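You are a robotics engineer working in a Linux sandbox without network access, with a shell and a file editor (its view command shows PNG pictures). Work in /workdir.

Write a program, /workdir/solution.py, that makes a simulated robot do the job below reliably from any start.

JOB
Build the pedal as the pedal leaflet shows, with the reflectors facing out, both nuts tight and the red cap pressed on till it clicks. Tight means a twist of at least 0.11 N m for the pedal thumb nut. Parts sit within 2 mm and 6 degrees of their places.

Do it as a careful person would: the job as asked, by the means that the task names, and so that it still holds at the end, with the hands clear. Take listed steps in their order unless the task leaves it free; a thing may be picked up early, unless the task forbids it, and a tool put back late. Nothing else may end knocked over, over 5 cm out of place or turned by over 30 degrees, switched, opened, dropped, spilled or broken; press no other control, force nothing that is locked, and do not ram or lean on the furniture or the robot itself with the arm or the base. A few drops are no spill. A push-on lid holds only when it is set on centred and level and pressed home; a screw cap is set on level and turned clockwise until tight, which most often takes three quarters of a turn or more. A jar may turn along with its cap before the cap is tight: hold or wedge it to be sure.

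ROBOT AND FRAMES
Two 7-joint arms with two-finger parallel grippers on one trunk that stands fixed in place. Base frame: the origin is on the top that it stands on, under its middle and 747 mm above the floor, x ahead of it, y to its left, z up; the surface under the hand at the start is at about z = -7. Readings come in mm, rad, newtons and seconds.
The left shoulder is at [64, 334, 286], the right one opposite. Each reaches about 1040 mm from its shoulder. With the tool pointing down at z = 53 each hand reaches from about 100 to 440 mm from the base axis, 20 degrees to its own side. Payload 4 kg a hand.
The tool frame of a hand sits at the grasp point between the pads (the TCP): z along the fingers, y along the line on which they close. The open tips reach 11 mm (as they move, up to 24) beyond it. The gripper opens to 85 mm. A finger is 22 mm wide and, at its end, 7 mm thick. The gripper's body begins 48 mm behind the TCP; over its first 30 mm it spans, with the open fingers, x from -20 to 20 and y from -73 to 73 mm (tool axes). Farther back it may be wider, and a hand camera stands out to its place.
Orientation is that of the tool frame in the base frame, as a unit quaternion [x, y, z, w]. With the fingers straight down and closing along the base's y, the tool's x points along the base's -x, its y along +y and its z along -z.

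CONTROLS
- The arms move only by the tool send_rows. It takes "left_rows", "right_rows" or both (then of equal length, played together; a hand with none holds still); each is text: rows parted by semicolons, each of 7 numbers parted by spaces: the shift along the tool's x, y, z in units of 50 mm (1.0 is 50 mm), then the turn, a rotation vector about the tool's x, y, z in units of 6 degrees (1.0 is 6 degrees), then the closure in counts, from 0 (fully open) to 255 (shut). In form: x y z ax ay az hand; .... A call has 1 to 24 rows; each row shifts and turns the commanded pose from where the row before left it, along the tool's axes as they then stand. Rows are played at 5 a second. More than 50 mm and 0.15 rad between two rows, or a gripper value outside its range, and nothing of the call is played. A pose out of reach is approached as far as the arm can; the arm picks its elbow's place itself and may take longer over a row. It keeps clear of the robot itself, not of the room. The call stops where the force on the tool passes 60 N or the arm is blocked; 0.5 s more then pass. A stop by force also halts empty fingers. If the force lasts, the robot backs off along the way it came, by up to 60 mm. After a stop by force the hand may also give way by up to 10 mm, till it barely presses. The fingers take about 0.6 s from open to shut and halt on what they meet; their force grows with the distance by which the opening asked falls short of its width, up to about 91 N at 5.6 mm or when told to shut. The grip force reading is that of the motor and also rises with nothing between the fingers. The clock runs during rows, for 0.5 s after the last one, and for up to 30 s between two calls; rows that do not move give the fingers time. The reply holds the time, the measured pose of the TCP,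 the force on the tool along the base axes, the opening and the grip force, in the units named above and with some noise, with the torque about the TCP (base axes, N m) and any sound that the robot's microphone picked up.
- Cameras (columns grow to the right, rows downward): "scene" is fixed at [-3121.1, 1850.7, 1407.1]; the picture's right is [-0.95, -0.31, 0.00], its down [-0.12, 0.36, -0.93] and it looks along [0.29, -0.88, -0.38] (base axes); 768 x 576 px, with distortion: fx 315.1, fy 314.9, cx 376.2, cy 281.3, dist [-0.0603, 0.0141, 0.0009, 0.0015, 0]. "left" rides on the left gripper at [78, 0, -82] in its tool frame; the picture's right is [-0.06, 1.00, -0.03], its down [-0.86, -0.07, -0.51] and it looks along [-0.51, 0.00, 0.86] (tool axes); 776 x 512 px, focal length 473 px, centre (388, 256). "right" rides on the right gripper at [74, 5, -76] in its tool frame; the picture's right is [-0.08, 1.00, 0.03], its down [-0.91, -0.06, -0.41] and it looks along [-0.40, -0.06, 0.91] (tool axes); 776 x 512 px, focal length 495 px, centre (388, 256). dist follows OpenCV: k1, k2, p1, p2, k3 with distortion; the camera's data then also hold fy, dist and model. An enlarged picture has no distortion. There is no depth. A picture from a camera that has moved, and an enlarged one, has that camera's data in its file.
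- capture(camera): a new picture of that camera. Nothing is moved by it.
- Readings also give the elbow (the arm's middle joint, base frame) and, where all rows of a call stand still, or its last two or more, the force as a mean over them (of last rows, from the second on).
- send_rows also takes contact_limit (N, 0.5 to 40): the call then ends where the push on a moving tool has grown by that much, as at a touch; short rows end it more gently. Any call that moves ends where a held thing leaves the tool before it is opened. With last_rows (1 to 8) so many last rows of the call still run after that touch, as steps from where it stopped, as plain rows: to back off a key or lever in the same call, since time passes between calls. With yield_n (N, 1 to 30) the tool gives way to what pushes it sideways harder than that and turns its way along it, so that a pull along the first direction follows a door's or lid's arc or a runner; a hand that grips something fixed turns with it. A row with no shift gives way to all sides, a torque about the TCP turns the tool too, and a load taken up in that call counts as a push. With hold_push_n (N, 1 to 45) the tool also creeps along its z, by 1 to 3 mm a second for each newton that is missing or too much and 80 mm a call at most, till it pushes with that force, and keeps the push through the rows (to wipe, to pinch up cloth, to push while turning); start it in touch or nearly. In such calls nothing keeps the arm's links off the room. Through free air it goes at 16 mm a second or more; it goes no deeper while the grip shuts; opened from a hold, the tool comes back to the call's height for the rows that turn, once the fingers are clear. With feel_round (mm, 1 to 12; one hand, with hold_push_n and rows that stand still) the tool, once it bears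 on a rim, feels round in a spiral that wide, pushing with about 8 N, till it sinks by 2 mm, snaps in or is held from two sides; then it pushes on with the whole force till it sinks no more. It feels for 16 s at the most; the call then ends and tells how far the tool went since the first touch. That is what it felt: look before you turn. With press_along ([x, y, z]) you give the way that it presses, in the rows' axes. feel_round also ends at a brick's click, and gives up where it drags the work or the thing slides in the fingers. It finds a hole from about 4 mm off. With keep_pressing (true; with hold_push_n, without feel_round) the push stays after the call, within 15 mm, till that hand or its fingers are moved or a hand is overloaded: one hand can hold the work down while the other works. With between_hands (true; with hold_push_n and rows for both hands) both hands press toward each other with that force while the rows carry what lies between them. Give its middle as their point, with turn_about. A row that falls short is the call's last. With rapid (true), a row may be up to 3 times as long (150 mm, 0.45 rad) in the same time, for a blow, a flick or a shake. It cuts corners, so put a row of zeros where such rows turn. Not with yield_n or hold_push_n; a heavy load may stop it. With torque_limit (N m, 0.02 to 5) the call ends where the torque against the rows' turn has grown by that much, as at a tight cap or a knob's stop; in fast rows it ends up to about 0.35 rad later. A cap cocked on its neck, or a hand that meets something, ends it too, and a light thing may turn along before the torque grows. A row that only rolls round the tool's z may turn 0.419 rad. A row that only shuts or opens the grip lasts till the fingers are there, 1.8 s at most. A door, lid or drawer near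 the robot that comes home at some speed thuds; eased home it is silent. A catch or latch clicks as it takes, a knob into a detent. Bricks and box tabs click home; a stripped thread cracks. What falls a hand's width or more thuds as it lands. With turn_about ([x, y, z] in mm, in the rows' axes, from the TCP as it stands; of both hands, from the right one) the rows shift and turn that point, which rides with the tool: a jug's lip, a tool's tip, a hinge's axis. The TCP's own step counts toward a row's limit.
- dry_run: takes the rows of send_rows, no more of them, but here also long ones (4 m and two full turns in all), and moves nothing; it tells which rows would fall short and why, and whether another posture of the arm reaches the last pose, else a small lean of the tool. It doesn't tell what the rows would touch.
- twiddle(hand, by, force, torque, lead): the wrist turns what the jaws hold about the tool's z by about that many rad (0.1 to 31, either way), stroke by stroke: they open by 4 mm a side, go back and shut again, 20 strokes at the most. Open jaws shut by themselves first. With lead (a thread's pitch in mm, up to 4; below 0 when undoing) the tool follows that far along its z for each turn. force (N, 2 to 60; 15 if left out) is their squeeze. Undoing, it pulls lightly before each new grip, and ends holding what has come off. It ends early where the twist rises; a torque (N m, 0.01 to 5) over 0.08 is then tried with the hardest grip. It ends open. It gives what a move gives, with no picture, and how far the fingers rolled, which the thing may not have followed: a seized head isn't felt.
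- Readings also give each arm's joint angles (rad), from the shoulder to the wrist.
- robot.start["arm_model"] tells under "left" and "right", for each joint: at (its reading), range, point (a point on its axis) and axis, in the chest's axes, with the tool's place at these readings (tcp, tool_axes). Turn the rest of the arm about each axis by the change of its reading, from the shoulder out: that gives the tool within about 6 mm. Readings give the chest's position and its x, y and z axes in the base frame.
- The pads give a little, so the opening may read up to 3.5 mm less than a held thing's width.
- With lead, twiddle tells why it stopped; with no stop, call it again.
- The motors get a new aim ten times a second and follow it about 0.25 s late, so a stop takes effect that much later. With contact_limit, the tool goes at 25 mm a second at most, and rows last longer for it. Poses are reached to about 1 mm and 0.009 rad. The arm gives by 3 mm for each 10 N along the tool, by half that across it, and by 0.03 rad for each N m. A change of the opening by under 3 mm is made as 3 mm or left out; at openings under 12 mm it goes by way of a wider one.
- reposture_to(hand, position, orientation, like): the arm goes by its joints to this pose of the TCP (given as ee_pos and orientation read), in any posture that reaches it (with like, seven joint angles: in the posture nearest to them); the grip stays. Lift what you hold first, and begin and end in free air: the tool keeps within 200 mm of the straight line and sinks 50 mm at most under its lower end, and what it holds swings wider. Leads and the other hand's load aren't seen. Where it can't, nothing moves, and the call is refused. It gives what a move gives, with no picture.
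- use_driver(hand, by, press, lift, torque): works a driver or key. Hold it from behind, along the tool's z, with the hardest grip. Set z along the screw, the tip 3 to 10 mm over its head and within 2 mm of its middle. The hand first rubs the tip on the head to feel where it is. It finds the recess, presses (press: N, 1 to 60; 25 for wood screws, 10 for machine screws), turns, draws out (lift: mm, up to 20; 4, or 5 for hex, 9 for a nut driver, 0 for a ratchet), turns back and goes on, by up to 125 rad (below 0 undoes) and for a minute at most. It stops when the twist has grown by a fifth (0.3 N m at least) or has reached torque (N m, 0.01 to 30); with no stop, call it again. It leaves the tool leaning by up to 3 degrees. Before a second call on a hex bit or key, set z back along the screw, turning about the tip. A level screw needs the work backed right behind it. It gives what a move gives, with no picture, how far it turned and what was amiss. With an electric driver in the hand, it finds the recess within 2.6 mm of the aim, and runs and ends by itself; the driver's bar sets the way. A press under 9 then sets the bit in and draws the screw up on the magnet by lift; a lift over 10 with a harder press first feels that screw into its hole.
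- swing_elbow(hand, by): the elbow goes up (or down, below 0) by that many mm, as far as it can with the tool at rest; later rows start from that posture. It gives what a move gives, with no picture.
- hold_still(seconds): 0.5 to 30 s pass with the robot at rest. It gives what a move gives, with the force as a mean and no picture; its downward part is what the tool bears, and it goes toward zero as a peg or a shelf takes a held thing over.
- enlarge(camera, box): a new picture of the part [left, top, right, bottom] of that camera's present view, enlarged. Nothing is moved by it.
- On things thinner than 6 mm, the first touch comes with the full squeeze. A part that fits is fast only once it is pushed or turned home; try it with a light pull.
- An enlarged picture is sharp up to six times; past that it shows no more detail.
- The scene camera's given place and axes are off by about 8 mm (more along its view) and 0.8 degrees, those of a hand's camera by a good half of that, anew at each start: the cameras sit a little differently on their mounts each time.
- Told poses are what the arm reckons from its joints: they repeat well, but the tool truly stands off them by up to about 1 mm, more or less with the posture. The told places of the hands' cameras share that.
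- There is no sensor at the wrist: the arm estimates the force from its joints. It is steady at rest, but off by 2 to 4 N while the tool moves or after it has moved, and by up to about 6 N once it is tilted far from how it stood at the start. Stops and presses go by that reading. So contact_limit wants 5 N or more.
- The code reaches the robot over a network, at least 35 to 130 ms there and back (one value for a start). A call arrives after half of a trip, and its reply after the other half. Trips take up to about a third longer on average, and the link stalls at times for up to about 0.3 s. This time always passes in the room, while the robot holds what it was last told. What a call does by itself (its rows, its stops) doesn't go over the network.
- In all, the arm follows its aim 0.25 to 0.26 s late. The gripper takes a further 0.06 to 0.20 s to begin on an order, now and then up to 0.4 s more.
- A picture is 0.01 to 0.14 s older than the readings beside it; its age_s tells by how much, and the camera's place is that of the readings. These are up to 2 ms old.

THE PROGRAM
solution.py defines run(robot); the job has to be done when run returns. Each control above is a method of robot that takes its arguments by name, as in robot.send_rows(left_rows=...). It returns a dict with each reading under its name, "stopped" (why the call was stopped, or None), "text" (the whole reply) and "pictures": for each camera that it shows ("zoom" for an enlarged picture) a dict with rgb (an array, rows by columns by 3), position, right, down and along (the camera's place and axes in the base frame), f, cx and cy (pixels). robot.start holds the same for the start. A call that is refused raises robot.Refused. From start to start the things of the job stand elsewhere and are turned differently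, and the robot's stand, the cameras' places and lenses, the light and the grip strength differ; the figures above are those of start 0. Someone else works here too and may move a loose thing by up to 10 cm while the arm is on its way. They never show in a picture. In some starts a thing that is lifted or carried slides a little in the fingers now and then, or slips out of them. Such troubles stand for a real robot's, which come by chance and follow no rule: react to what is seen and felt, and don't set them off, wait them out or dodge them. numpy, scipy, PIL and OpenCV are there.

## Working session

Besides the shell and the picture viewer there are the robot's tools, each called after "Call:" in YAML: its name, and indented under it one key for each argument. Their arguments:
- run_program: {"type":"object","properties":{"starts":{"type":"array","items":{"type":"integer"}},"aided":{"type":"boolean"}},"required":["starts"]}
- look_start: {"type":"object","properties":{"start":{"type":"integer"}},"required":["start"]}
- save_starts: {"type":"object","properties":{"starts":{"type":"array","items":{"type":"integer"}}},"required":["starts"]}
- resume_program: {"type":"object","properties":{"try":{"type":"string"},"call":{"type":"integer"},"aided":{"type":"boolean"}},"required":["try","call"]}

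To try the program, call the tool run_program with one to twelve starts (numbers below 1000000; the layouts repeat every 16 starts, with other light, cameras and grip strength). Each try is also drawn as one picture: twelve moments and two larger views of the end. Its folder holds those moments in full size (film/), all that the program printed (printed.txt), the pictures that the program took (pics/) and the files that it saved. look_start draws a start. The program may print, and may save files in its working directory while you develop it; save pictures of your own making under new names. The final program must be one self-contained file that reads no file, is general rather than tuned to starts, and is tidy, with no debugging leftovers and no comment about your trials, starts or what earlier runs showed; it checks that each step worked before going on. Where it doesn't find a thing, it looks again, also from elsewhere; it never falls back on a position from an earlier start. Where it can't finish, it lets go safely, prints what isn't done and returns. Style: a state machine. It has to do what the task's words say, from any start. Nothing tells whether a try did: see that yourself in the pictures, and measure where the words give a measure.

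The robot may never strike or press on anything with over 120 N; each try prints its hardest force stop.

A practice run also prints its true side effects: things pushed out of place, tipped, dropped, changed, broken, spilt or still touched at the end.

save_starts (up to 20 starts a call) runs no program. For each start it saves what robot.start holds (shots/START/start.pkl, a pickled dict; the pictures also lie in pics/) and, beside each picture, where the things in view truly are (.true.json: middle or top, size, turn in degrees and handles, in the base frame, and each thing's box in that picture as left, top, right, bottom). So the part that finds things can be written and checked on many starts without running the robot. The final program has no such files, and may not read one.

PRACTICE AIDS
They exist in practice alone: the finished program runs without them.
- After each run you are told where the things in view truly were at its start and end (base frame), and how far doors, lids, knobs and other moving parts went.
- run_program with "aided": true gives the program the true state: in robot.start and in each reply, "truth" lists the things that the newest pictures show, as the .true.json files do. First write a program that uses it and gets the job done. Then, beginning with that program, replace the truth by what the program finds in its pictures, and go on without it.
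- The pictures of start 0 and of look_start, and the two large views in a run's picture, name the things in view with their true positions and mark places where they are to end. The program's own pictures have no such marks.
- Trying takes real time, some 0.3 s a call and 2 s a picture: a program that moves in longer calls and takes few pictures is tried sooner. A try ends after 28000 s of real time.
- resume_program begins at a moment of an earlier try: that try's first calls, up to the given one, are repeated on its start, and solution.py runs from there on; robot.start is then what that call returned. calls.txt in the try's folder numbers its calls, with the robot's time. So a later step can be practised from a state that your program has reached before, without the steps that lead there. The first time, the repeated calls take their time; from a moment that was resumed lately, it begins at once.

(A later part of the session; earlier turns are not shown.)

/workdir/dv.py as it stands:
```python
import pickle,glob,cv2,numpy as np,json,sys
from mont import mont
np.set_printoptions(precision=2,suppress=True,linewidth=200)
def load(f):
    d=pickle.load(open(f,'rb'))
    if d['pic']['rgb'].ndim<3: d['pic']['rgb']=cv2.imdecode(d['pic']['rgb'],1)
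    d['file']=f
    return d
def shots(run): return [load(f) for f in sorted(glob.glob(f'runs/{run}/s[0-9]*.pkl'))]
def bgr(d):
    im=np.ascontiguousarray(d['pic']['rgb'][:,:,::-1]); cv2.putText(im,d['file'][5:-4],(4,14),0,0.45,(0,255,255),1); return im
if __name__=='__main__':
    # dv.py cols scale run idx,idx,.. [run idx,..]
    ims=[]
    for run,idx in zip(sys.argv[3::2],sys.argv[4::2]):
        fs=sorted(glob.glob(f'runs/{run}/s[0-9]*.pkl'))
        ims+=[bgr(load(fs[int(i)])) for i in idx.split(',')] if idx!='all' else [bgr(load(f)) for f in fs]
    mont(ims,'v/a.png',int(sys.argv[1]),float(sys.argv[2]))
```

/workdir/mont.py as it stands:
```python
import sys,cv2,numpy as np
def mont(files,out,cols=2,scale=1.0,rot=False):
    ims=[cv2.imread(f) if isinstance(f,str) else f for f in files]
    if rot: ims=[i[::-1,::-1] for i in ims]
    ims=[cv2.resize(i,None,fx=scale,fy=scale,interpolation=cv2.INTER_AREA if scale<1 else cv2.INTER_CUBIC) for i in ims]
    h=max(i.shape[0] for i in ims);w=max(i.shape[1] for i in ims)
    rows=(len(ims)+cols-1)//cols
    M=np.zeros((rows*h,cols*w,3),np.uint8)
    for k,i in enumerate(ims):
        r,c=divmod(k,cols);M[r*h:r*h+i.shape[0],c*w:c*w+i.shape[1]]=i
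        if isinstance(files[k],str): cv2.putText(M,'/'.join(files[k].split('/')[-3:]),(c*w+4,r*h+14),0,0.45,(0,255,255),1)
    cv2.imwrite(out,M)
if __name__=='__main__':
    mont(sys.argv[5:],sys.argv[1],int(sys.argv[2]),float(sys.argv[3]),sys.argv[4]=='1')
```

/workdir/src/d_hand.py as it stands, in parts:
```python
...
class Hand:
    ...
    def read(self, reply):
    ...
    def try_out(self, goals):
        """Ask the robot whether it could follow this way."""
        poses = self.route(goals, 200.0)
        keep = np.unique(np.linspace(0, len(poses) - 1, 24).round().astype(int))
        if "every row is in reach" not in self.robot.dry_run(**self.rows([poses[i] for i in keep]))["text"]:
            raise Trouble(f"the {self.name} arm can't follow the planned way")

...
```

```bash
cd /workdir; cut -c1-210 runs/015_start3/log.txt | grep -v "^CHOOSE" | head -190
```

```text
SURVEY lower bearing call 0 t0
    find_jig #15 1.2s [215.49 -17.77  54.43] yaw-84.1 tilt[-0.  0.]
    cal left [-4.88  0.09  2.34] -> [-4.52 -0.19  2.69] [-0.37 -0.42 -0.18] board [268.09 -13.51  12.42] yaw-84.1 tilt[-0.  0.] jig [213.3  -17.58  50.55] yaw-84.1 tilt[0. 0.] [0.986, 0.763]
    cal right [-4.3   1.82  0.39] -> [-4.31  1.37  0.38] [-0.66  0.02 -0.27] board [268.08 -11.36  13.29] yaw-84.2 tilt[-0.  0.] jig [213.57 -18.12  51.03] yaw-84.3 tilt[-0.  0.] [0.986, 0.776]
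    take_stock #19 11.3s scale 0.986 board [268.09 -12.43  10.16] yaw-84.1 tilt[-0.  0.]
        bearing m0.73 [ 216.68 -247.17   17.07] yaw0.0 tilt[-0.  0.]
        bearing m0.73 [ 209.3  -177.78   17.3 ] yaw0.0 tilt[-0. -0.]
        tread block m0.67 [ 293.48 -152.11    8.72] yaw-177.6 tilt[0. 0.]
        tread block m0.66 [218.84 182.74   8.98] yaw-139.4 tilt[ 0. -0.]
        thumb nut m0.65 [ 307.74 -233.32    9.59] yaw0.0 tilt[ 0. -0.]
        thumb nut m0.65 [137.82  85.65  -1.8 ] yaw0.0 tilt[-0.  0.]
        red cap m0.60 [ 259.57 -306.31    9.96] yaw0.0 tilt[0. 0.]
        reflector m0.59 [252.36 173.23   9.57] yaw99.4 tilt[-0.  0.]
        end plate m0.51 [ 351.9  -229.3    21.48] yaw111.7 tilt[-0. -0.]
        reflector m0.46 [252.69 281.2    9.73] yaw83.6 tilt[ 0. -0.]
        barrel m0.39 [ 207.25 -316.25    9.73] yaw-0.0 tilt[0. 0.]
PICK lower bearing call 54 t74
    plan left [ 216.68 -247.17   42.31] head-75 pitch0 w18.7 open31 cost0 seat
    confirm #20 0.0s bearing m0.66 [ 217.05 -247.39   17.3 ] yaw-0.0 tilt[ 0. -0.] | err[0.1 0.6 0.5] yaw-73 tilt0 moved[ 0.4 -0.2  0.2]
CARRY lower bearing call 67 t108
    follow_jig #22 0.0s jig m0.78 [213.48 -17.59  50.47] yaw-84.1 tilt[-0.  0.] | err[ 0.5  0.4 -0.2] yaw-84 tilt0
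    find_in_hand #22 0.0s bearing m0.90 d[ 0.1   0.05 -0.32] r[-0.1  -0.79 -0.  ] | err[-0.4  0.6 -1. ] yaw-82 tilt0
INSERT lower bearing call 70 t110
CHECK lower bearing call 75 t120
    follow_jig #23 0.1s jig m0.68 [213.45 -17.68  50.44] yaw-84.2 tilt[-0.  0.] | err[ 0.4  0.3 -0.3] yaw-84 tilt0
    find_on_jig #23 0.3s lower bearing m0.68 [ 0.03 -0.03  0.62] yaw-0.0 tilt[-0.3 -0.4] | err[0.4 0.3 1.3] yaw-69 tilt0
  >> The lower bearing is home.
PICK barrel call 79 t123
    plan left [ 207.25 -316.25   76.79] head-75 pitch0 w24.6 open37 cost4 seat
    confirm #24 0.0s barrel m0.74 [ 206.79 -316.86    9.85] yaw-0.0 tilt[-0. -0.] | err[-0.2  0.1  0.4] yaw6 tilt0 moved[-0.5 -0.6  0.1]
CARRY barrel call 92 t146
    follow_jig #26 0.0s jig m0.80 [213.53 -17.83  50.84] yaw-84.2 tilt[-0.  0.] | err[0.5 0.2 0.1] yaw-84 tilt0
    find_in_hand #26 0.0s barrel m0.73 d[0.19 0.01 0.56] r[-0.21 -0.31 -0.  ] | err[-0.3 -0.2 -0.2] yaw-3 tilt0
INSERT barrel call 95 t149
CHECK barrel call 103 t179
    follow_jig #27 0.1s jig m0.65 [213.59 -18.04  50.6 ] yaw-84.1 tilt[-0.  0.] | err[-0.4 -0.  -0.1] yaw-84 tilt0
    find_on_jig #27 0.4s barrel m0.74 [-0.34 -0.2  -0.48] yaw-0.0 tilt[0.7 0.6] | err[-0.3  0.9 -0.3] yaw-3 tilt0
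  >> The barrel is home.
PICK upper bearing call 107 t183
    plan left [ 209.3  -177.78   41.58] head-30 pitch0 w18.7 open31 cost1 seat
    confirm #28 0.0s bearing m0.85 [ 209.29 -178.49   17.62] yaw0.0 tilt[ 0. -0.] | err[-0.7 -0.5  0.8] yaw91 tilt0 moved[-0.  -0.7  0.3]
CARRY upper bearing call 120 t206
    follow_jig #30 0.0s jig m0.75 [213.74 -18.35  50.84] yaw-84.2 tilt[-0.  0.] | err[-0.3 -0.4  0.1] yaw-84 tilt0
    find_in_hand #30 0.0s bearing m0.90 d[-0.13  0.06 -0.5 ] r[-0.04 -0.66 -0.  ] | err[-0.1  0.2 -0.8] yaw36 tilt0
INSERT upper bearing call 123 t208
CHECK upper bearing call 128 t215
    follow_jig #31 0.1s jig m0.70 [213.65 -18.6   50.69] yaw-84.2 tilt[-0.  0.] | err[-0.4 -0.6 -0. ] yaw-84 tilt0
    find_on_jig #31 0.1s upper bearing m0.59 [0.22 0.13 5.92] yaw-0.0 tilt[2.4 1.8] | err[-0.1 -0.9  0.4] yaw38 tilt8
  >> check: the upper bearing stands 5.9 mm high
PRESS upper bearing call 132 t219
CHECK upper bearing call 137 t226
    follow_jig #32 0.1s jig m0.69 [213.47 -18.5   50.89] yaw-84.2 tilt[-0.  0.] | err[-0.5 -0.5  0.2] yaw-84 tilt0
    find_on_jig #32 0.1s upper bearing m0.39 [0.09 0.06 3.81] yaw-0.0 tilt[0.8 0.9] | err[-0.4 -0.6  4.5] yaw41 tilt0
  >> check: the upper bearing stands 3.8 mm high
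PRESS upper bearing call 141 t229
CHECK upper bearing call 146 t236
    follow_jig #33 0.0s jig m0.68 [213.52 -18.4   50.82] yaw-84.2 tilt[-0.  0.] | err[-0.5 -0.4  0.1] yaw-84 tilt0
    find_on_jig #33 0.1s upper bearing m0.40 [0.12 0.04 3.74] yaw-0.0 tilt[0.7 0.6] | err[-0.4 -0.5  4.4] yaw41 tilt0
  >> check: the upper bearing stands 3.7 mm high
PICK upper bearing call 150 t240
    plan left [213.68 -18.5  137.66] head-54 pitch-0 w18.7 open31 cost4 seat
    confirm #34 0.0s bearing m0.65 [214.52 -20.26 111.07] yaw-84.2 tilt[ 0.7 -0.6] | err[ 0.6 -2.3  4.3] yaw41 tilt0 moved[ 0.9 -1.7 -0.1]
  >> pick: the fingers closed to 15.1 mm, not on the bearing
RECOVER upper bearing call 159 t247
CHECK upper bearing call 161 t250
    follow_jig #36 0.1s jig m0.69 [213.28 -18.35  50.82] yaw-84.2 tilt[-0.  0.] | err[-0.7 -0.3  0.1] yaw-84 tilt0
    find_on_jig #36 0.1s upper bearing m0.80 [ 0.38 -0.1   0.  ] yaw0.0 tilt[ 0.5 -0. ] | err[-0.8  0.2  0.6] yaw39 tilt0
  >> The upper bearing is home.
PICK first tread block call 165 t252
    plan left [ 293.48 -152.11   76.01] head-178 pitch0 w19.7 open32 cost3 seat
    confirm #37 0.1s tread block m0.62 [ 294.68 -153.07    8.85] yaw-177.2 tilt[-0.  0.] | err[ 0.6 -1.2 -0.6] yaw-177 tilt0 moved[ 1.2 -1.   0.1]
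CARRY first tread block call 175 t266
    follow_jig #39 0.0s jig m0.70 [213.41 -18.52  50.9 ] yaw-84.3 tilt[-0.  0.] | err[-0.6 -0.5  0.2] yaw-84 tilt0
    find_in_hand #39 0.1s tread block m0.67 d[-0.19  0.21  0.28] r[-0.59 -0.33  0.31] | err[-0.4  0.5 -1.4] yaw-85 tilt0
INSERT first tread block call 178 t270
CHECK first tread block call 183 t285
    follow_jig #40 0.0s jig m0.57 [213.44 -18.5   50.74] yaw-84.2 tilt[-0.  0.] | err[-0.6 -0.5  0. ] yaw-84 tilt0
    find_on_jig #40 1.6s first tread block m0.61 [-0.13 -0.32 -1.28] yaw0.4 tilt[-0.   0.2] | err[-0.8  0.1 -1. ] yaw-84 tilt0
  >> The first tread block is home.
PICK second tread block call 187 t289
    plan right [215.8  180.14  76.27] head-139 pitch0 w19.7 open32 cost12 seat
    confirm #41 0.1s tread block m0.67 [219.85 183.38   9.18] yaw-138.9 tilt[ 0. -0.] | err[ 0.3  0.  -0.3] yaw-139 tilt0 moved[1.  0.6 0.2]
CARRY second tread block call 201 t318
    follow_jig #43 0.0s jig m0.67 [213.48 -18.64  50.91] yaw-84.3 tilt[-0.  0.] | err[-0.5 -0.6  0.2] yaw-84 tilt0
    find_in_hand #43 0.1s tread block m0.66 d[-0.13 -0.04  0.23] r[-0.02 -0.33  0.23] | err[ 0.4 -0.6 -0.3] yaw96 tilt0
INSERT second tread block call 204 t322
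CHECK second tread block call 209 t333
    follow_jig #44 0.0s jig m0.58 [213.52 -18.2   51.09] yaw-84.2 tilt[-0.  0.] | err[-0.5 -0.2  0.4] yaw-84 tilt0
    find_on_jig #44 1.8s second tread block m0.66 [ 0.19  0.32 -1.4 ] yaw-0.6 tilt[ 0.1 -0.1] | err[ 0.3 -0.5 -0.8] yaw96 tilt0
  >> The second tread block is home.
PICK first reflector call 213 t336
    plan right [252.36 173.23  79.02] head99 pitch0 w11.7 open24 cost1 seat
    confirm #45 0.0s reflector m0.78 [252.93 172.9    9.49] yaw98.2 tilt[-0.  0.] | err[-0.1 -1.1  0.1] yaw97 tilt0 moved[ 0.6 -0.3 -0.1]
CARRY first reflector call 223 t350
    follow_jig #47 0.0s jig m0.58 [213.87 -18.59  50.9 ] yaw-84.4 tilt[-0.  0.] | err[-0.1 -0.6  0.2] yaw-84 tilt0
    find_in_hand #47 0.0s reflector m0.84 d[ 0.18 -0.07  0.3 ] r[-0.13 -0.15  0.01] | err[ 0.6 -0.4 -0.9] yaw96 tilt0
    follow_block #47 0.0s m0.58 [27.66  0.    0.02] yaw0.7 tilt[ 0. -0.] | err[-0.2 -0.2  0.5] yaw-84 tilt0
INSERT first reflector call 226 t352
CHECK first reflector call 231 t361
    follow_jig #48 0.0s jig m0.59 [213.68 -18.32  50.75] yaw-84.2 tilt[-0.  0.] | err[-0.3 -0.3  0. ] yaw-84 tilt0
    find_on_jig #48 0.4s first reflector m0.54 [0.3  0.07 1.9 ] yaw-0.1 tilt[-0.3 -0.2] | err[-0.3 -1.1  2.2] yaw96 tilt0
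  >> check: the first reflector stands 1.9 mm high
PRESS first reflector call 235 t367
CHECK first reflector call 243 t384
    follow_jig #49 0.0s jig m0.60 [213.74 -18.16  50.77] yaw-84.2 tilt[-0.  0.] | err[-0.3 -0.2  0.1] yaw-84 tilt0
    find_on_jig #49 0.4s first reflector m0.54 [-0.18 -0.19 -0.  ] yaw-0.1 tilt[0.3 0.4] | err[-0.2 -0.7  0.4] yaw96 tilt0
    follow_block #49 0.0s m0.61 [27.54  0.28 -0.07] yaw2.2 tilt[ 0. -0.] | err[ 0.1 -0.6  0.3] yaw-83 tilt0
  >> The first reflector is home.
PICK second reflector call 247 t390
    plan right [252.69 281.2   79.18] head84 pitch0 w11.7 open24 cost1 seat
    confirm #50 0.0s reflector m0.76 [253.03 280.96   9.65] yaw85.4 tilt[0. 0.] | err[ 0.  -1.   0.2] yaw86 tilt0 moved[ 0.3 -0.2 -0.1]
CARRY second reflector call 257 t405
    follow_jig #52 0.0s jig m0.64 [213.56 -18.64  50.96] yaw-84.2 tilt[-0.  0.] | err[-0.4 -0.6  0.3] yaw-84 tilt0
    find_in_hand #52 0.0s reflector m0.78 d[ 0.19 -0.62  0.18] r[ 0.41  0.01 -0.09] | err[ 0.2 -0.7 -0.7] yaw96 tilt1
    follow_block #52 0.0s m0.65 [-28.53   0.18  -0.02] yaw179.6 tilt[-0.  0.] | err[-0.4 -1.2  0.5] yaw96 tilt0
INSERT second reflector call 260 t408
CHECK second reflector call 265 t417
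    follow_jig #53 0.0s jig m0.64 [213.58 -18.05  51.11] yaw-84.3 tilt[-0.  0.] | err[-0.4 -0.1  0.4] yaw-84 tilt0
    find_on_jig #53 0.3s second reflector m0.75 [0.1  0.28 0.79] yaw-0.2 tilt[ 0.1 -0.6] | err[-0.1 -0.4  1.5] yaw96 tilt0
    follow_block #53 0.0s m0.71 [-28.48   0.09  -0.1 ] yaw178.6 tilt[-0.  0.] | err[0.7 0.4 0.6] yaw96 tilt0
  >> The second reflector is home.
PICK end plate call 269 t420
    plan left [ 351.9  -229.3    46.03] head-68 pitch0 w23.7 open36 cost9 seat
    confirm #54 0.0s end plate m0.78 [ 351.94 -229.82   21.61] yaw111.7 tilt[ 0. -0.] | err[-0.1 -0.8  0.1] yaw112 tilt0 moved[ 0.  -0.5  0.1]
  >> pick: the fingers closed to 19.2 mm, not on the end plate
RECOVER end plate call 282 t441
INSPECT end plate call 284 t444
    study #57 0.8s end plate m0.79 [ 352.42 -230.33   22.98] yaw111.6 tilt[-0. -0.] | err[-0.6 -1.3  1.5] yaw112 tilt0
PICK end plate call 291 t452
    plan right [ 352.42 -230.33   44.8 ] head-68 pitch0 w23.7 open36 cost6 seat
    confirm #58 0.0s end plate m0.78 [ 353.   -229.34   22.85] yaw111.5 tilt[-0.  0.] | err[ 0.  -0.3  1.3] yaw112 tilt0 moved[ 0.6  1.  -0.1]
CARRY end plate call 304 t474
    follow_jig #60 0.0s jig m0.78 [213.71 -18.    50.78] yaw-84.2 tilt[-0.  0.] | err[-0.3  0.   0.1] yaw-84 tilt0
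    find_in_hand #60 0.0s end plate m0.83 d[ 0.38 -0.13  0.57] r[0.01 0.3  0.17] | err[0.3 1.  0.7] yaw-85 tilt1
INSERT end plate call 307 t479
CHECK end plate call 312 t486
    follow_jig #61 0.0s jig m0.63 [214.04 -18.34  50.96] yaw-84.1 tilt[-0.  0.] | err[ 0.  -0.3  0.3] yaw-84 tilt0
    find_on_jig #61 0.1s end plate m0.58 [0.1  0.01 0.22] yaw0.1 tilt[-0.5  0.3] | err[ 0.1 -0.4  0.8] yaw-84 tilt0
  >> The end plate is home.
PICK first thumb nut call 316 t489
    plan left [ 307.74 -233.32   37.06] head0 pitch0 w18.1 open30 cost1 seat
    confirm #62 0.1s thumb nut m0.61 [ 307.93 -233.84    9.6 ] yaw0.0 tilt[ 0. -0.] | err[-0.1  0.2  0.5] yaw97 tilt0 moved[ 0.2 -0.5  0. ]
CARRY first thumb nut call 329 t510
    follow_jig #64 0.0s jig m0.61 [213.67 -17.98  50.44] yaw-84.1 tilt[-0.  0.] | err[-0.3  0.  -0.3] yaw-84 tilt0
    find_in_hand #64 0.0s thumb nut m0.68 d[-0.21  0.04 -0.09] r[ 0.04 -0.16  0.  ] | err[-0.5 -0.2 -0.6] yaw13 tilt0
INSERT first thumb nut call 332 t514
TIGHTEN first thumb nut call 337 t521
CHECK first thumb nut call 350 t802
    follow_jig #65 0.0s jig m0.65 [213.47 -17.78  50.43] yaw-84.1 tilt[-0.  0.] | err[-0.5  0.2 -0.3] yaw-84 tilt0
    find_on_jig #65 0.2s first thumb nut m0.70 [ 0.05  0.08 -0.46] yaw0.0 tilt[ 0.1 -0.4] | err[-0.6  0.7 -1. ] yaw-8 tilt0
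  >> The first thumb nut is home.
PICK second thumb nut call 354 t806
    plan right [133.96  84.61  25.67] head15 pitch0 w18.1 open30 cost11 seat
    confirm #66 0.1s thumb nut m0.57 [136.94  85.59  -1.76] yaw0.0 tilt[0. 0.] | err[-0.1 -0.4  1.1] yaw119 tilt0 moved[-0.9 -0.1  0. ]
CARRY second thumb nut call 369 t830
    follow_jig #68 0.0s jig m0.69 [213.64 -18.36  50.97] yaw-84.2 tilt[-0.  0.] | err[-0.4 -0.4  0.3] yaw-84 tilt0
    find_in_hand #68 0.0s thumb nut m0.67 d[-1.32 -0.04  2.57] r[ 0.27 -2.72  0.  ] | err[ 0.1 -1.5 -1.1] yaw-160 tilt0
INSERT second thumb nut call 372 t833
TIGHTEN second thumb nut call 377 t842
CHECK second thumb nut call 388 t1040
    follow_jig #69 0.0s jig m0.67 [213.91 -18.09  50.91] yaw-84.2 tilt[-0.  0.] | err[-0.1 -0.1  0.2] yaw-84 tilt0
    find_on_jig #69 0.2s second thumb nut m0.70 [ 0.06  0.15 -0.41] yaw0.0 tilt[ 0.2 -0.4] | err[-0.  -0.5 -0.5] yaw-157 tilt0
  >> The second thumb nut is home.
PICK red cap call 392 t1044
    plan left [ 259.57 -306.31   36.47] head-75 pitch-0 w17.8 open30 cost4 seat
    confirm #70 0.1s red cap m0.56 [ 259.96 -306.81    9.86] yaw0.0 tilt[0. 0.] | err[-0.  -0.8  0.8] yaw-45 tilt0 moved[ 0.4 -0.5 -0.1]
CARRY red cap call 405 t1065
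    follow_jig #72 0.0s jig m0.78 [213.82 -17.71  50.54] yaw-84.1 tilt[-0.  0.] | err[-0.2  0.3 -0.2] yaw-84 tilt0
    find_in_hand #72 0.0s red cap m0.70 d[-3.1   0.1   4.62] r[-0.23 -1.63 -0.  ] | err[-0.9  2.9 -4.5] yaw-55 tilt0
INSERT red cap call 408 t1068
PRESS red cap call 412 t1074
CHECK red cap call 421 t1086
    follow_jig #73 0.0s jig m0.67 [213.64 -18.12  50.6 ] yaw-84.1 tilt[-0.  0.] | err[-0.4 -0.1 -0.1] yaw-84 tilt0
    find_on_jig #73 0.1s red cap m0.07 [-0.    0.02 -0.16] yaw0.0 tilt[-0.  0.] | err[-1.3 11.9 -1.6] yaw12 tilt89
  >> check: the red cap is not on the jig
SEARCH red cap call 425 t1089
    find_jig #85 1.3s [213.73 -18.38  50.21] yaw-84.3 tilt[ 0. -0.]
    take_stock #85 3.1s scale 0.986 board [268.09 -12.43  10.16] yaw-84.1 tilt[-0.  0.]
        red cap m0.29 [509.06 120.87  12.13] yaw0.0 tilt[ 0. -0.]
INSPECT red cap call 453 t1119
    study #87 1.3s red cap m0.21 [504.93 127.3   18.31] yaw0.5 tilt[14.3 -1.5] | err[ 291.7  157.1 -113.4] yaw12 tilt89
  >> inspect: no red cap is where one was thought to be
SEARCH red cap call 459 t1130
    find_jig #99 1.3s [213.63 -17.75  50.19] yaw-84.1 tilt[ 0. -0.]
    take_stock #99 3.6s scale 0.986 board [268.09 -12.43  10.16] yaw-84.1 tilt[-0.  0.]

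SEARCH red cap call 486 t1162
    find_jig #111 1.3s [213.56 -17.89  50.43] yaw-84.2 tilt[ 0. -0.]
    take_stock #111 3.4s scale 0.986 board [268.09 -12.43  10.16] yaw-84.1 tilt[-0.  0.]
        red cap m0.16 [509.53 142.83  12.22] yaw0.0 tilt[-0.  0.]
```

View /workdir/runs/015_start3/film.png

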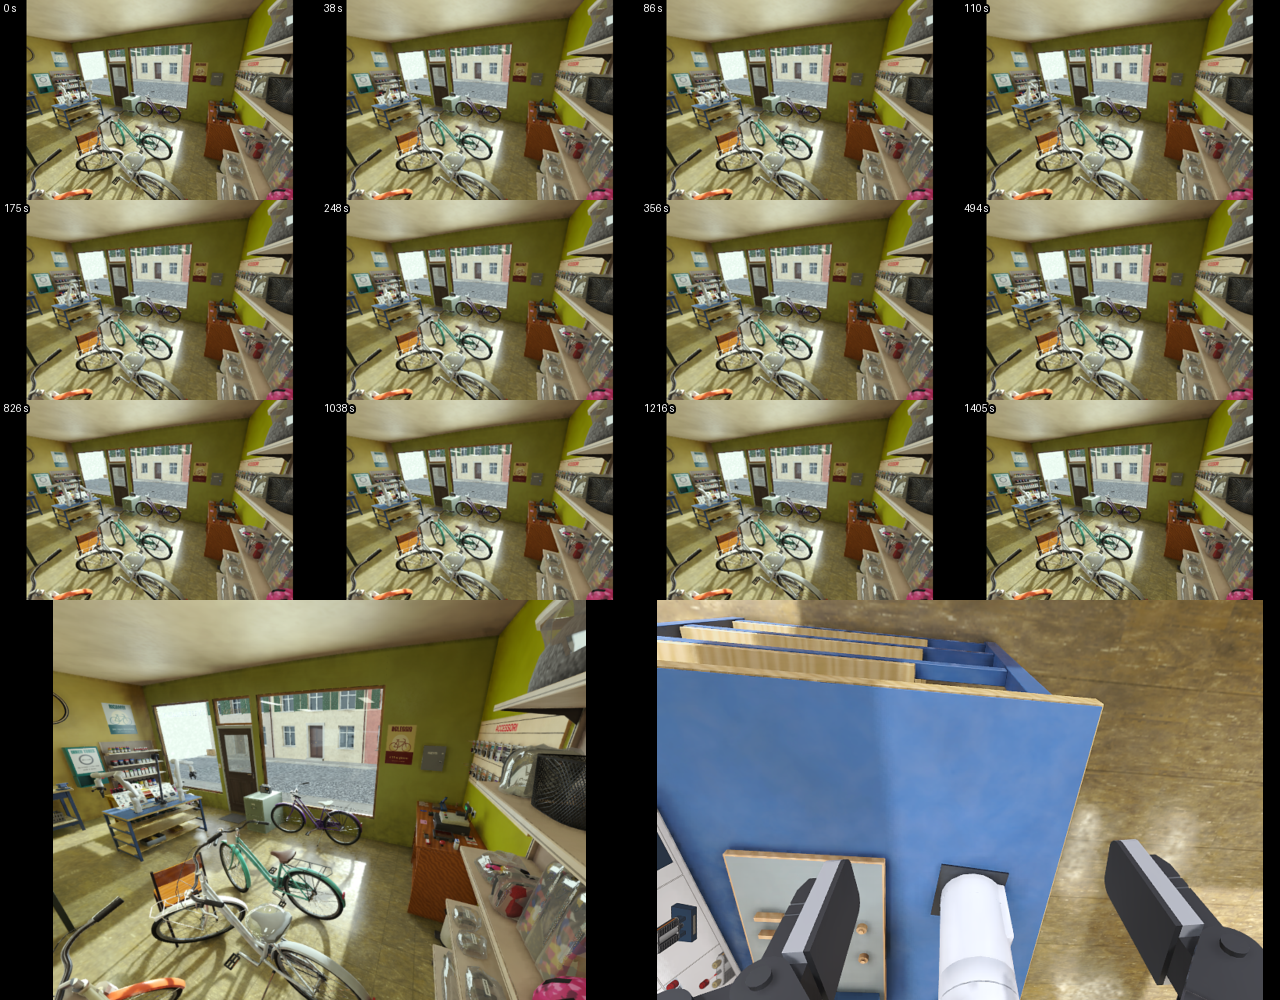

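```bash
cd /workdir && cat > mv.py <<'E'
import sys,re
# mv.py RUN a-b [a-b..]
L=open(f'runs/{sys.argv[1]}/moves.txt').read().split('\n')
R=[tuple(map(int,a.split('-'))) for a in sys.argv[2:]]; n=0
for l in L:
    m=re.match(r'(\d+) ',l)
    if m: n=int(m[1])
    if any(a<=n<=b for a,b in R) and (m or l.startswith('#')) and 'every row is in reach' not in l:
        l=l.replace('the force on the tool changed by as much as was asked','TOUCH').replace('send_ro ','').replace("'contact_limit': ",'cl').replace(', ',' ')
        l=re.sub(r'; the commanded pose now[^"\]]*','',l)
        if 'twiddle' not in l and 'Q' not in __import__('os').environ: l=re.sub(r' q \[[^\]]*\]','',l)
        print(l[:340])
E
python3 mv.py 015_start3 96-103 124-137 179-183 227-243 277-284 333-350 378-388 402-421; python3 dv.py 4 0.5 015_start3 31,32,36,48,49,55,56,61,68,71,72,73
```

```text
96 t150 l 3 193  [212.6 -16.9 196.2] F [-0.7 0.3 -1.3] g 24.8 43.0 
97 t153 l 11 193 {cl7} [212.9 -17.3 186.3] F [0.1 0.4 -0.2] g 24.8 43.1 
98 t157 l 18 193 {cl10} [213.1 -17.9 123.1] F [-0.8 -0.2 -0.6] g 24.8 42.9 ["stopped in row 18 (left hand): TOUCH"]
99 t175 l 5 193 {'hold_push_n': 12 'press_along': [-0.008623190580514788 0.0023808809259425992 0.9999599851945219] 'feel_round': 3} [214.3 -18.9 117.6] F [-4.0 4.6 8.4] g 24.8 43.3 ['the left tool went since the first touch: [1.1 -1.4 0.1]']
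100 t175 l 1 193 {cl10} [214.3 -18.9 117.6] F [-3.9 4.4 8.4] g 24.8 42.7 
101 t177 l 1 157  [214.4 -18.8 117.5] F [-0.4 -0.7 -1.1] g 32.9 0.1 
102 t178 l 5 157  [216.1 -20.8 167.3] F [-0.2 -0.3 -0.9] g 32.9 0.0 
103 t179 l 2 157  [214.3 -18.9 170.2] F [-1.8 -0.4 -2.2] g 32.9 0.1 
# CHECK
124 t210 l 3 211  [213.9 -18.1 153.0] F [-0.9 0.4 -1.3] g 18.4 29.2 
125 t212 l 10 211 {cl7} [213.4 -18.1 143.1] F [-3.1 1.9 0.6] g 18.4 28.5 
126 t213 l 2 211 {cl10} [213.3 -17.8 138.7] F [-1.2 1.3 0.5] g 18.4 28.5 
127 t214 l 1 175  [213.6 -18.7 138.7] F [-1.0 0.0 -1.0] g 27.1 0.1 
128 t215 l 4 175  [213.7 -18.3 170.6] F [-0.6 0.1 -1.1] g 27.1 0.0 
# CHECK
129 t217 l 1 75  [213.6 -18.3 169.7] F [0.7 0.7 -1.0] g 60.0 0.0 
131 t219 l 7 75  [213.4 -18.3 170.2] F [0.3 0.7 -0.3] g 60.0 0.0 
132 enlarge pic 31
# PRESS
134 t221 l 7 75  [213.7 -18.4 169.9] F [0.1 0.6 -0.9] g 60.0 0.1 
135 t222 l 1 216  [213.7 -18.4 169.9] F [0.0 0.6 -1.0] g 12.8 0.1 
136 t225 l 9 216 {cl7} [214.2 -18.4 137.8] F [-1.4 0.2 3.4] g 12.8 0.0 
137 t226 l 4 216  [213.8 -18.3 170.0] F [0.2 -1.0 -1.2] g 12.8 0.0 
# CHECK
179 t271 l 3 208  [215.9 -45.2 199.9] F [-0.6 0.3 -1.3] g 19.2 35.8 
180 t274 l 10 208 {cl7} [216.0 -46.0 194.4] F [-0.8 0.4 -0.9] g 19.2 36.8 ["stopped in row 10 (left hand): TOUCH"]
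181 t282 l 5 208 {'hold_push_n': 12 'press_along': [-0.005051641783579665 0.015314977367644485 0.9998699577362644] 'feel_round': 3} [215.3 -45.1 117.1] F [-0.2 0.6 4.2] g 19.2 36.1 ['the left tool went since the first touch: [-0.3 0.8 -77.5]']
182 t284 l 1 172  [215.3 -44.9 117.0] F [-0.8 0.8 -0.7] g 28.3 0.0 
183 t285 l 5 172  [215.6 -44.4 167.9] F [-0.5 0.0 -2.0] g 28.3 0.0 
# CHECK
227 t354 r 4 232  [217.6 -57.9 188.1] F [0.6 -0.6 2.1] g 12.0 39.0 
228 t356 r 11 232 {cl7} [217.6 -57.8 177.9] F [1.7 0.1 2.0] g 12.0 38.7 
229 t359 r 10 232 {cl10} [217.9 -57.8 138.3] F [1.7 0.2 1.3] g 12.0 38.0 
230 t360 r 1 196  [218.0 -57.9 139.5] F [1.3 0.3 0.9] g 19.6 0.1 
231 t361 r 4 196  [217.6 -58.0 170.2] F [0.8 -0.6 -0.3] g 19.6 0.0 
# CHECK
232 t362 r 1 75  [217.6 -58.0 170.1] F [0.7 -0.7 -0.1] g 59.5 0.1 
234 t367 r 21 75  [217.8 -57.9 169.8] F [2.0 -2.3 1.6] g 59.5 0.0 
235 enlarge pic 48
# PRESS
237 t372 r 21 75  [217.8 -57.6 205.6] F [2.1 0.2 0.3] g 59.5 0.1 
238 t374 r 1 255  [217.8 -57.6 205.7] F [2.3 0.2 0.3] g 0.0 55.4 
239 t377 r 18 255 {cl7} [217.9 -57.8 151.9] F [0.0 -2.7 1.6] g 0.0 55.5 ["stopped in row 15 (right hand): TOUCH"]
240 t380 r 8 255 {'hold_push_n': 20 'press_along': [0.002825508821710793 0.00014407693708440306 0.9999959978628586]} [218.0 -57.5 151.7] F [-1.5 -6.5 18.9] g 0.0 67.8 
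241 t382 r 10 255 {'hold_push_n': 45 'press_along': [-0.0055007248049120895 -0.0031150127028179977 0.9999800191616242]} [218.0 -57.6 151.5] F [-4.2 -13.5 44.8] g 0.0 67.9 
242 t383 r 3 255  [217.3 -57.7 152.8] F [1.1 -1.1 0.4] g 0.0 55.4 
243 t384 r 3 255  [218.0 -57.9 170.7] F [1.7 -0.8 0.9] g 0.0 55.6 
# CHECK
277 enlarge pic 54
278 t436 l 1 148  [351.8 -229.5 170.5] F [-0.2 -0.1 -1.0] g 35.2 0.1 
279 t438 l 7 148  [352.4 -230.2 68.8] F [-1.6 -0.5 -1.1] g 35.2 0.1 
280 enlarge pic 55
281 t440 l 5 148 {cl8} [352.2 -230.6 46.1] F [-0.5 -0.3 -1.3] g 35.2 0.1 
282 t441 l 1 196  [352.1 -231.1 48.4] F [-1.0 -1.3 1.4] g 19.2 0.0 
# RECOVER
283 t442 l 1 167  [351.6 -230.4 46.3] F [-0.3 0.5 -1.5] g 29.2 0.0 
284 t444 l 10 167  [351.8 -230.2 168.9] F [-1.7 1.6 -0.4] g 29.2 0.0 
# CHOOSE
# INSPECT
333 t515 l 3 213  [216.8 -45.8 157.7] F [-1.7 -0.3 -1.7] g 18.8 49.5 
334 t517 l 10 213 {cl7} [216.3 -46.6 147.4] F [-1.6 -0.2 -0.3] g 18.8 49.0 
335 t518 l 1 213 {cl10} [216.3 -46.6 147.4] F [-1.8 -0.2 -0.6] g 18.8 49.4 
336 t520 l 1 177  [216.3 -46.6 147.4] F [-1.2 -0.1 -0.4] g 26.4 0.0 
337 t521 l 3 177  [216.4 -46.7 169.8] F [-1.3 0.9 -0.7] g 26.4 0.1 
# TIGHTEN
339 t522 l 3 177  [216.0 -45.9 169.5] F [-1.3 0.8 -1.4] g 26.4 0.2 
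340 t524 l 5 177 {cl8} [216.4 -45.5 148.5] F [-0.9 0.8 -0.3] g 26.4 0.1 
341 t591 twiddle l 1  {'by': 16 'force': 20 'torque': 0.25 'lead': 0.8} [216.0 -45.4 146.7] F [-1.0 1.4 -1.1] g 28.3 0.1 q [-1.53 -0.52 -2.45  1.86 -0.4   0.93  2.86] ['fingers rolled: 14.835' 'strokes: 6']
342 t592 l 1 170 {cl8} [216.2 -45.3 149.2] F [-1.6 1.9 -0.8] g 28.3 0.0 
343 t653 twiddle l 1  {'by': 16 'force': 20 'torque': 0.25 'lead': 0.8} [216.1 -45.1 148.9] F [-1.0 -0.2 -0.7] g 28.3 0.0 q [-1.5  -0.52 -2.4   1.86 -0.44  0.94  3.07] ['fingers rolled: 8.552' 'strokes: 6']
344 t654 l 1 170 {cl8} [216.5 -45.1 149.1] F [-0.8 0.0 -0.3] g 28.3 0.1 
345 t714 twiddle l 1  {'by': 16 'force': 20 'torque': 0.25 'lead': 0.8} [216.7 -45.6 149.5] F [-1.6 -0.1 -1.2] g 27.1 0.2 q [-1.49 -0.51 -2.39  1.87 -0.43  0.91  3.06] ['fingers rolled: 7.33' 'strokes: 7']
346 t715 l 1 174 {cl8} [216.2 -44.8 149.5] F [-1.1 1.0 -0.9] g 27.1 0.0 
347 t783 twiddle l 1  {'by': 16 'force': 20 'torque': 0.25 'lead': 0.8} [215.8 -45.2 149.0] F [-0.5 1.2 -0.6] g 27.6 0.0 q [-1.58 -0.49 -2.54  1.86 -0.33  0.9   3.07] ['fingers rolled: 7.156' 'strokes: 8' 'stopped: the twist at the wrist rose to the torque asked for']
348 t784 l 1 172 {cl8} [217.1 -45.7 150.0] F [-2.4 0.3 -0.3] g 27.6 0.1 
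349 t801 twiddle l 1  {'by': 1.5 'force': 20 'torque': 0.25 'lead': 0.8} [216.6 -44.9 150.4] F [-0.6 0.0 -0.7] g 27.1 0.0 q [-1.43 -0.55 -2.29  1.87 -0.5   0.95  2.24] ['fingers rolled: 0.035' 'strokes: 2' 'stopped: the twist at the wrist rose to the torque asked for']
350 t802 l 3 174  [216.4 -44.4 170.5] F [-1.7 1.0 -0.6] g 27.1 0.1 
# CHECK
379 t843 r 3 177  [211.4 9.7 170.0] F [1.9 -2.2 1.8] g 25.9 0.0 
380 t845 r 5 177 {cl8} [210.4 9.3 149.5] F [2.2 -0.4 1.2] g 25.9 0.1 
381 t908 twiddle r 1  {'by': 16 'force': 20 'torque': 0.25 'lead': 0.8} [210.8 10.1 148.4] F [1.7 -0.7 0.9] g 27.1 0.1 q [ 1.48  0.38  0.44  2.   -0.23  0.82 -2.68] ['fingers rolled: 16.005' 'strokes: 6']
382 t909 r 1 174 {cl8} [211.2 9.3 149.7] F [2.3 -0.7 1.2] g 27.1 0.1 
383 t980 twiddle r 1  {'by': 16 'force': 20 'torque': 0.25 'lead': 0.8} [210.8 10.0 148.4] F [1.6 -1.2 0.9] g 26.4 0.0 q [ 1.51  0.38  0.48  2.   -0.24  0.81 -2.96] ['fingers rolled: 16.005' 'strokes: 6']
384 t981 r 1 176 {cl8} [211.3 9.1 149.1] F [1.7 -0.8 0.5] g 26.4 0.0 
385 t1026 twiddle r 1  {'by': 16 'force': 20 'torque': 0.25 'lead': 0.8} [211.3 9.9 148.3] F [1.8 -0.6 1.5] g 26.4 0.1 q [ 1.32  0.36  0.21  2.   -0.1   0.8  -1.28] ['fingers rolled: 5.079' 'strokes: 5' 'stopped: the twist at the wrist rose to the torque asked for']
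386 t1027 r 1 176 {cl8} [211.3 8.6 149.9] F [1.8 -0.8 1.5] g 26.4 0.0 
387 t1038 twiddle r 1  {'by': 1.5 'force': 20 'torque': 0.25 'lead': 0.8} [211.0 9.9 150.1] F [1.5 0.5 1.3] g 28.3 0.0 q [ 1.33  0.36  0.23  1.99 -0.11  0.8  -1.4 ] ['fingers rolled: 0.035' 'strokes: 2' 'stopped: the twist at the wrist rose to the torque asked for']
388 t1040 r 3 170  [211.4 10.1 170.4] F [2.3 0.0 0.2] g 28.3 0.1 
# CHECK
402 enlarge pic 71
403 t1062 l 6 166 {cl8} [259.5 -307.5 35.9] F [-1.6 0.9 -1.2] g 29.2 0.0 
404 t1062 l 1 214  [259.9 -307.0 36.2] F [-1.2 0.5 -0.8] g 17.6 37.4 
405 t1065 l 11 214  [260.3 -306.8 173.3] F [-2.2 1.0 -0.9] g 17.6 37.1 
# CARRY
407 t1068 l 10 214  [214.2 -18.2 171.9] F [-1.6 0.3 -0.6] g 17.6 37.5 
408 enlarge pic 72
# INSERT
409 t1069 l 3 214  [214.5 -20.8 160.4] F [-1.0 1.2 -0.2] g 17.6 37.3 
410 t1071 l 8 214 {cl7} [214.8 -21.5 153.1] F [-0.8 -0.7 0.4] g 17.6 36.9 
411 t1072 l 1 178  [214.8 -21.4 153.1] F [-0.8 -0.6 0.4] g 26.4 0.2 
412 t1074 l 3 178  [214.8 -21.3 170.3] F [-1.5 -0.2 -0.8] g 26.4 0.1 
# PRESS
414 t1075 l 3 178  [214.2 -17.9 169.7] F [-1.1 -0.3 -0.9] g 26.4 0.0 
415 t1076 l 1 255  [214.2 -17.9 169.7] F [-1.2 -0.3 -0.9] g 0.0 55.3 
416 t1078 l 5 255 {cl7} [215.0 -18.4 157.4] F [-0.4 0.7 0.3] g 0.0 55.0 ["stopped in row 5 (left hand): TOUCH"]
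417 t1080 l 8 255 {'hold_push_n': 20 'press_along': [-0.0001458612859170929 0.0028233150274089352 0.999996003800386]} [215.6 -18.3 157.1] F [-0.7 4.4 18.9] g 0.0 67.5 
418 t1083 l 10 255 {'hold_push_n': 45 'press_along': [-0.0072896255865057885 0.0038568600797977944 0.9999659924163088]} [219.7 -17.5 155.6] F [0.0 10.8 44.3] g 0.0 67.7 
419 t1084 l 2 255  [216.5 -18.3 156.5] F [0.5 1.9 13.8] g 0.0 67.2 
420 t1085 l 3 255  [217.5 -17.2 164.0] F [-0.8 -0.2 0.1] g 0.0 55.2 
421 t1086 l 2 255  [219.4 -17.6 170.4] F [-1.3 0.5 -1.2] g 0.0 55.3 
# CHECK
```

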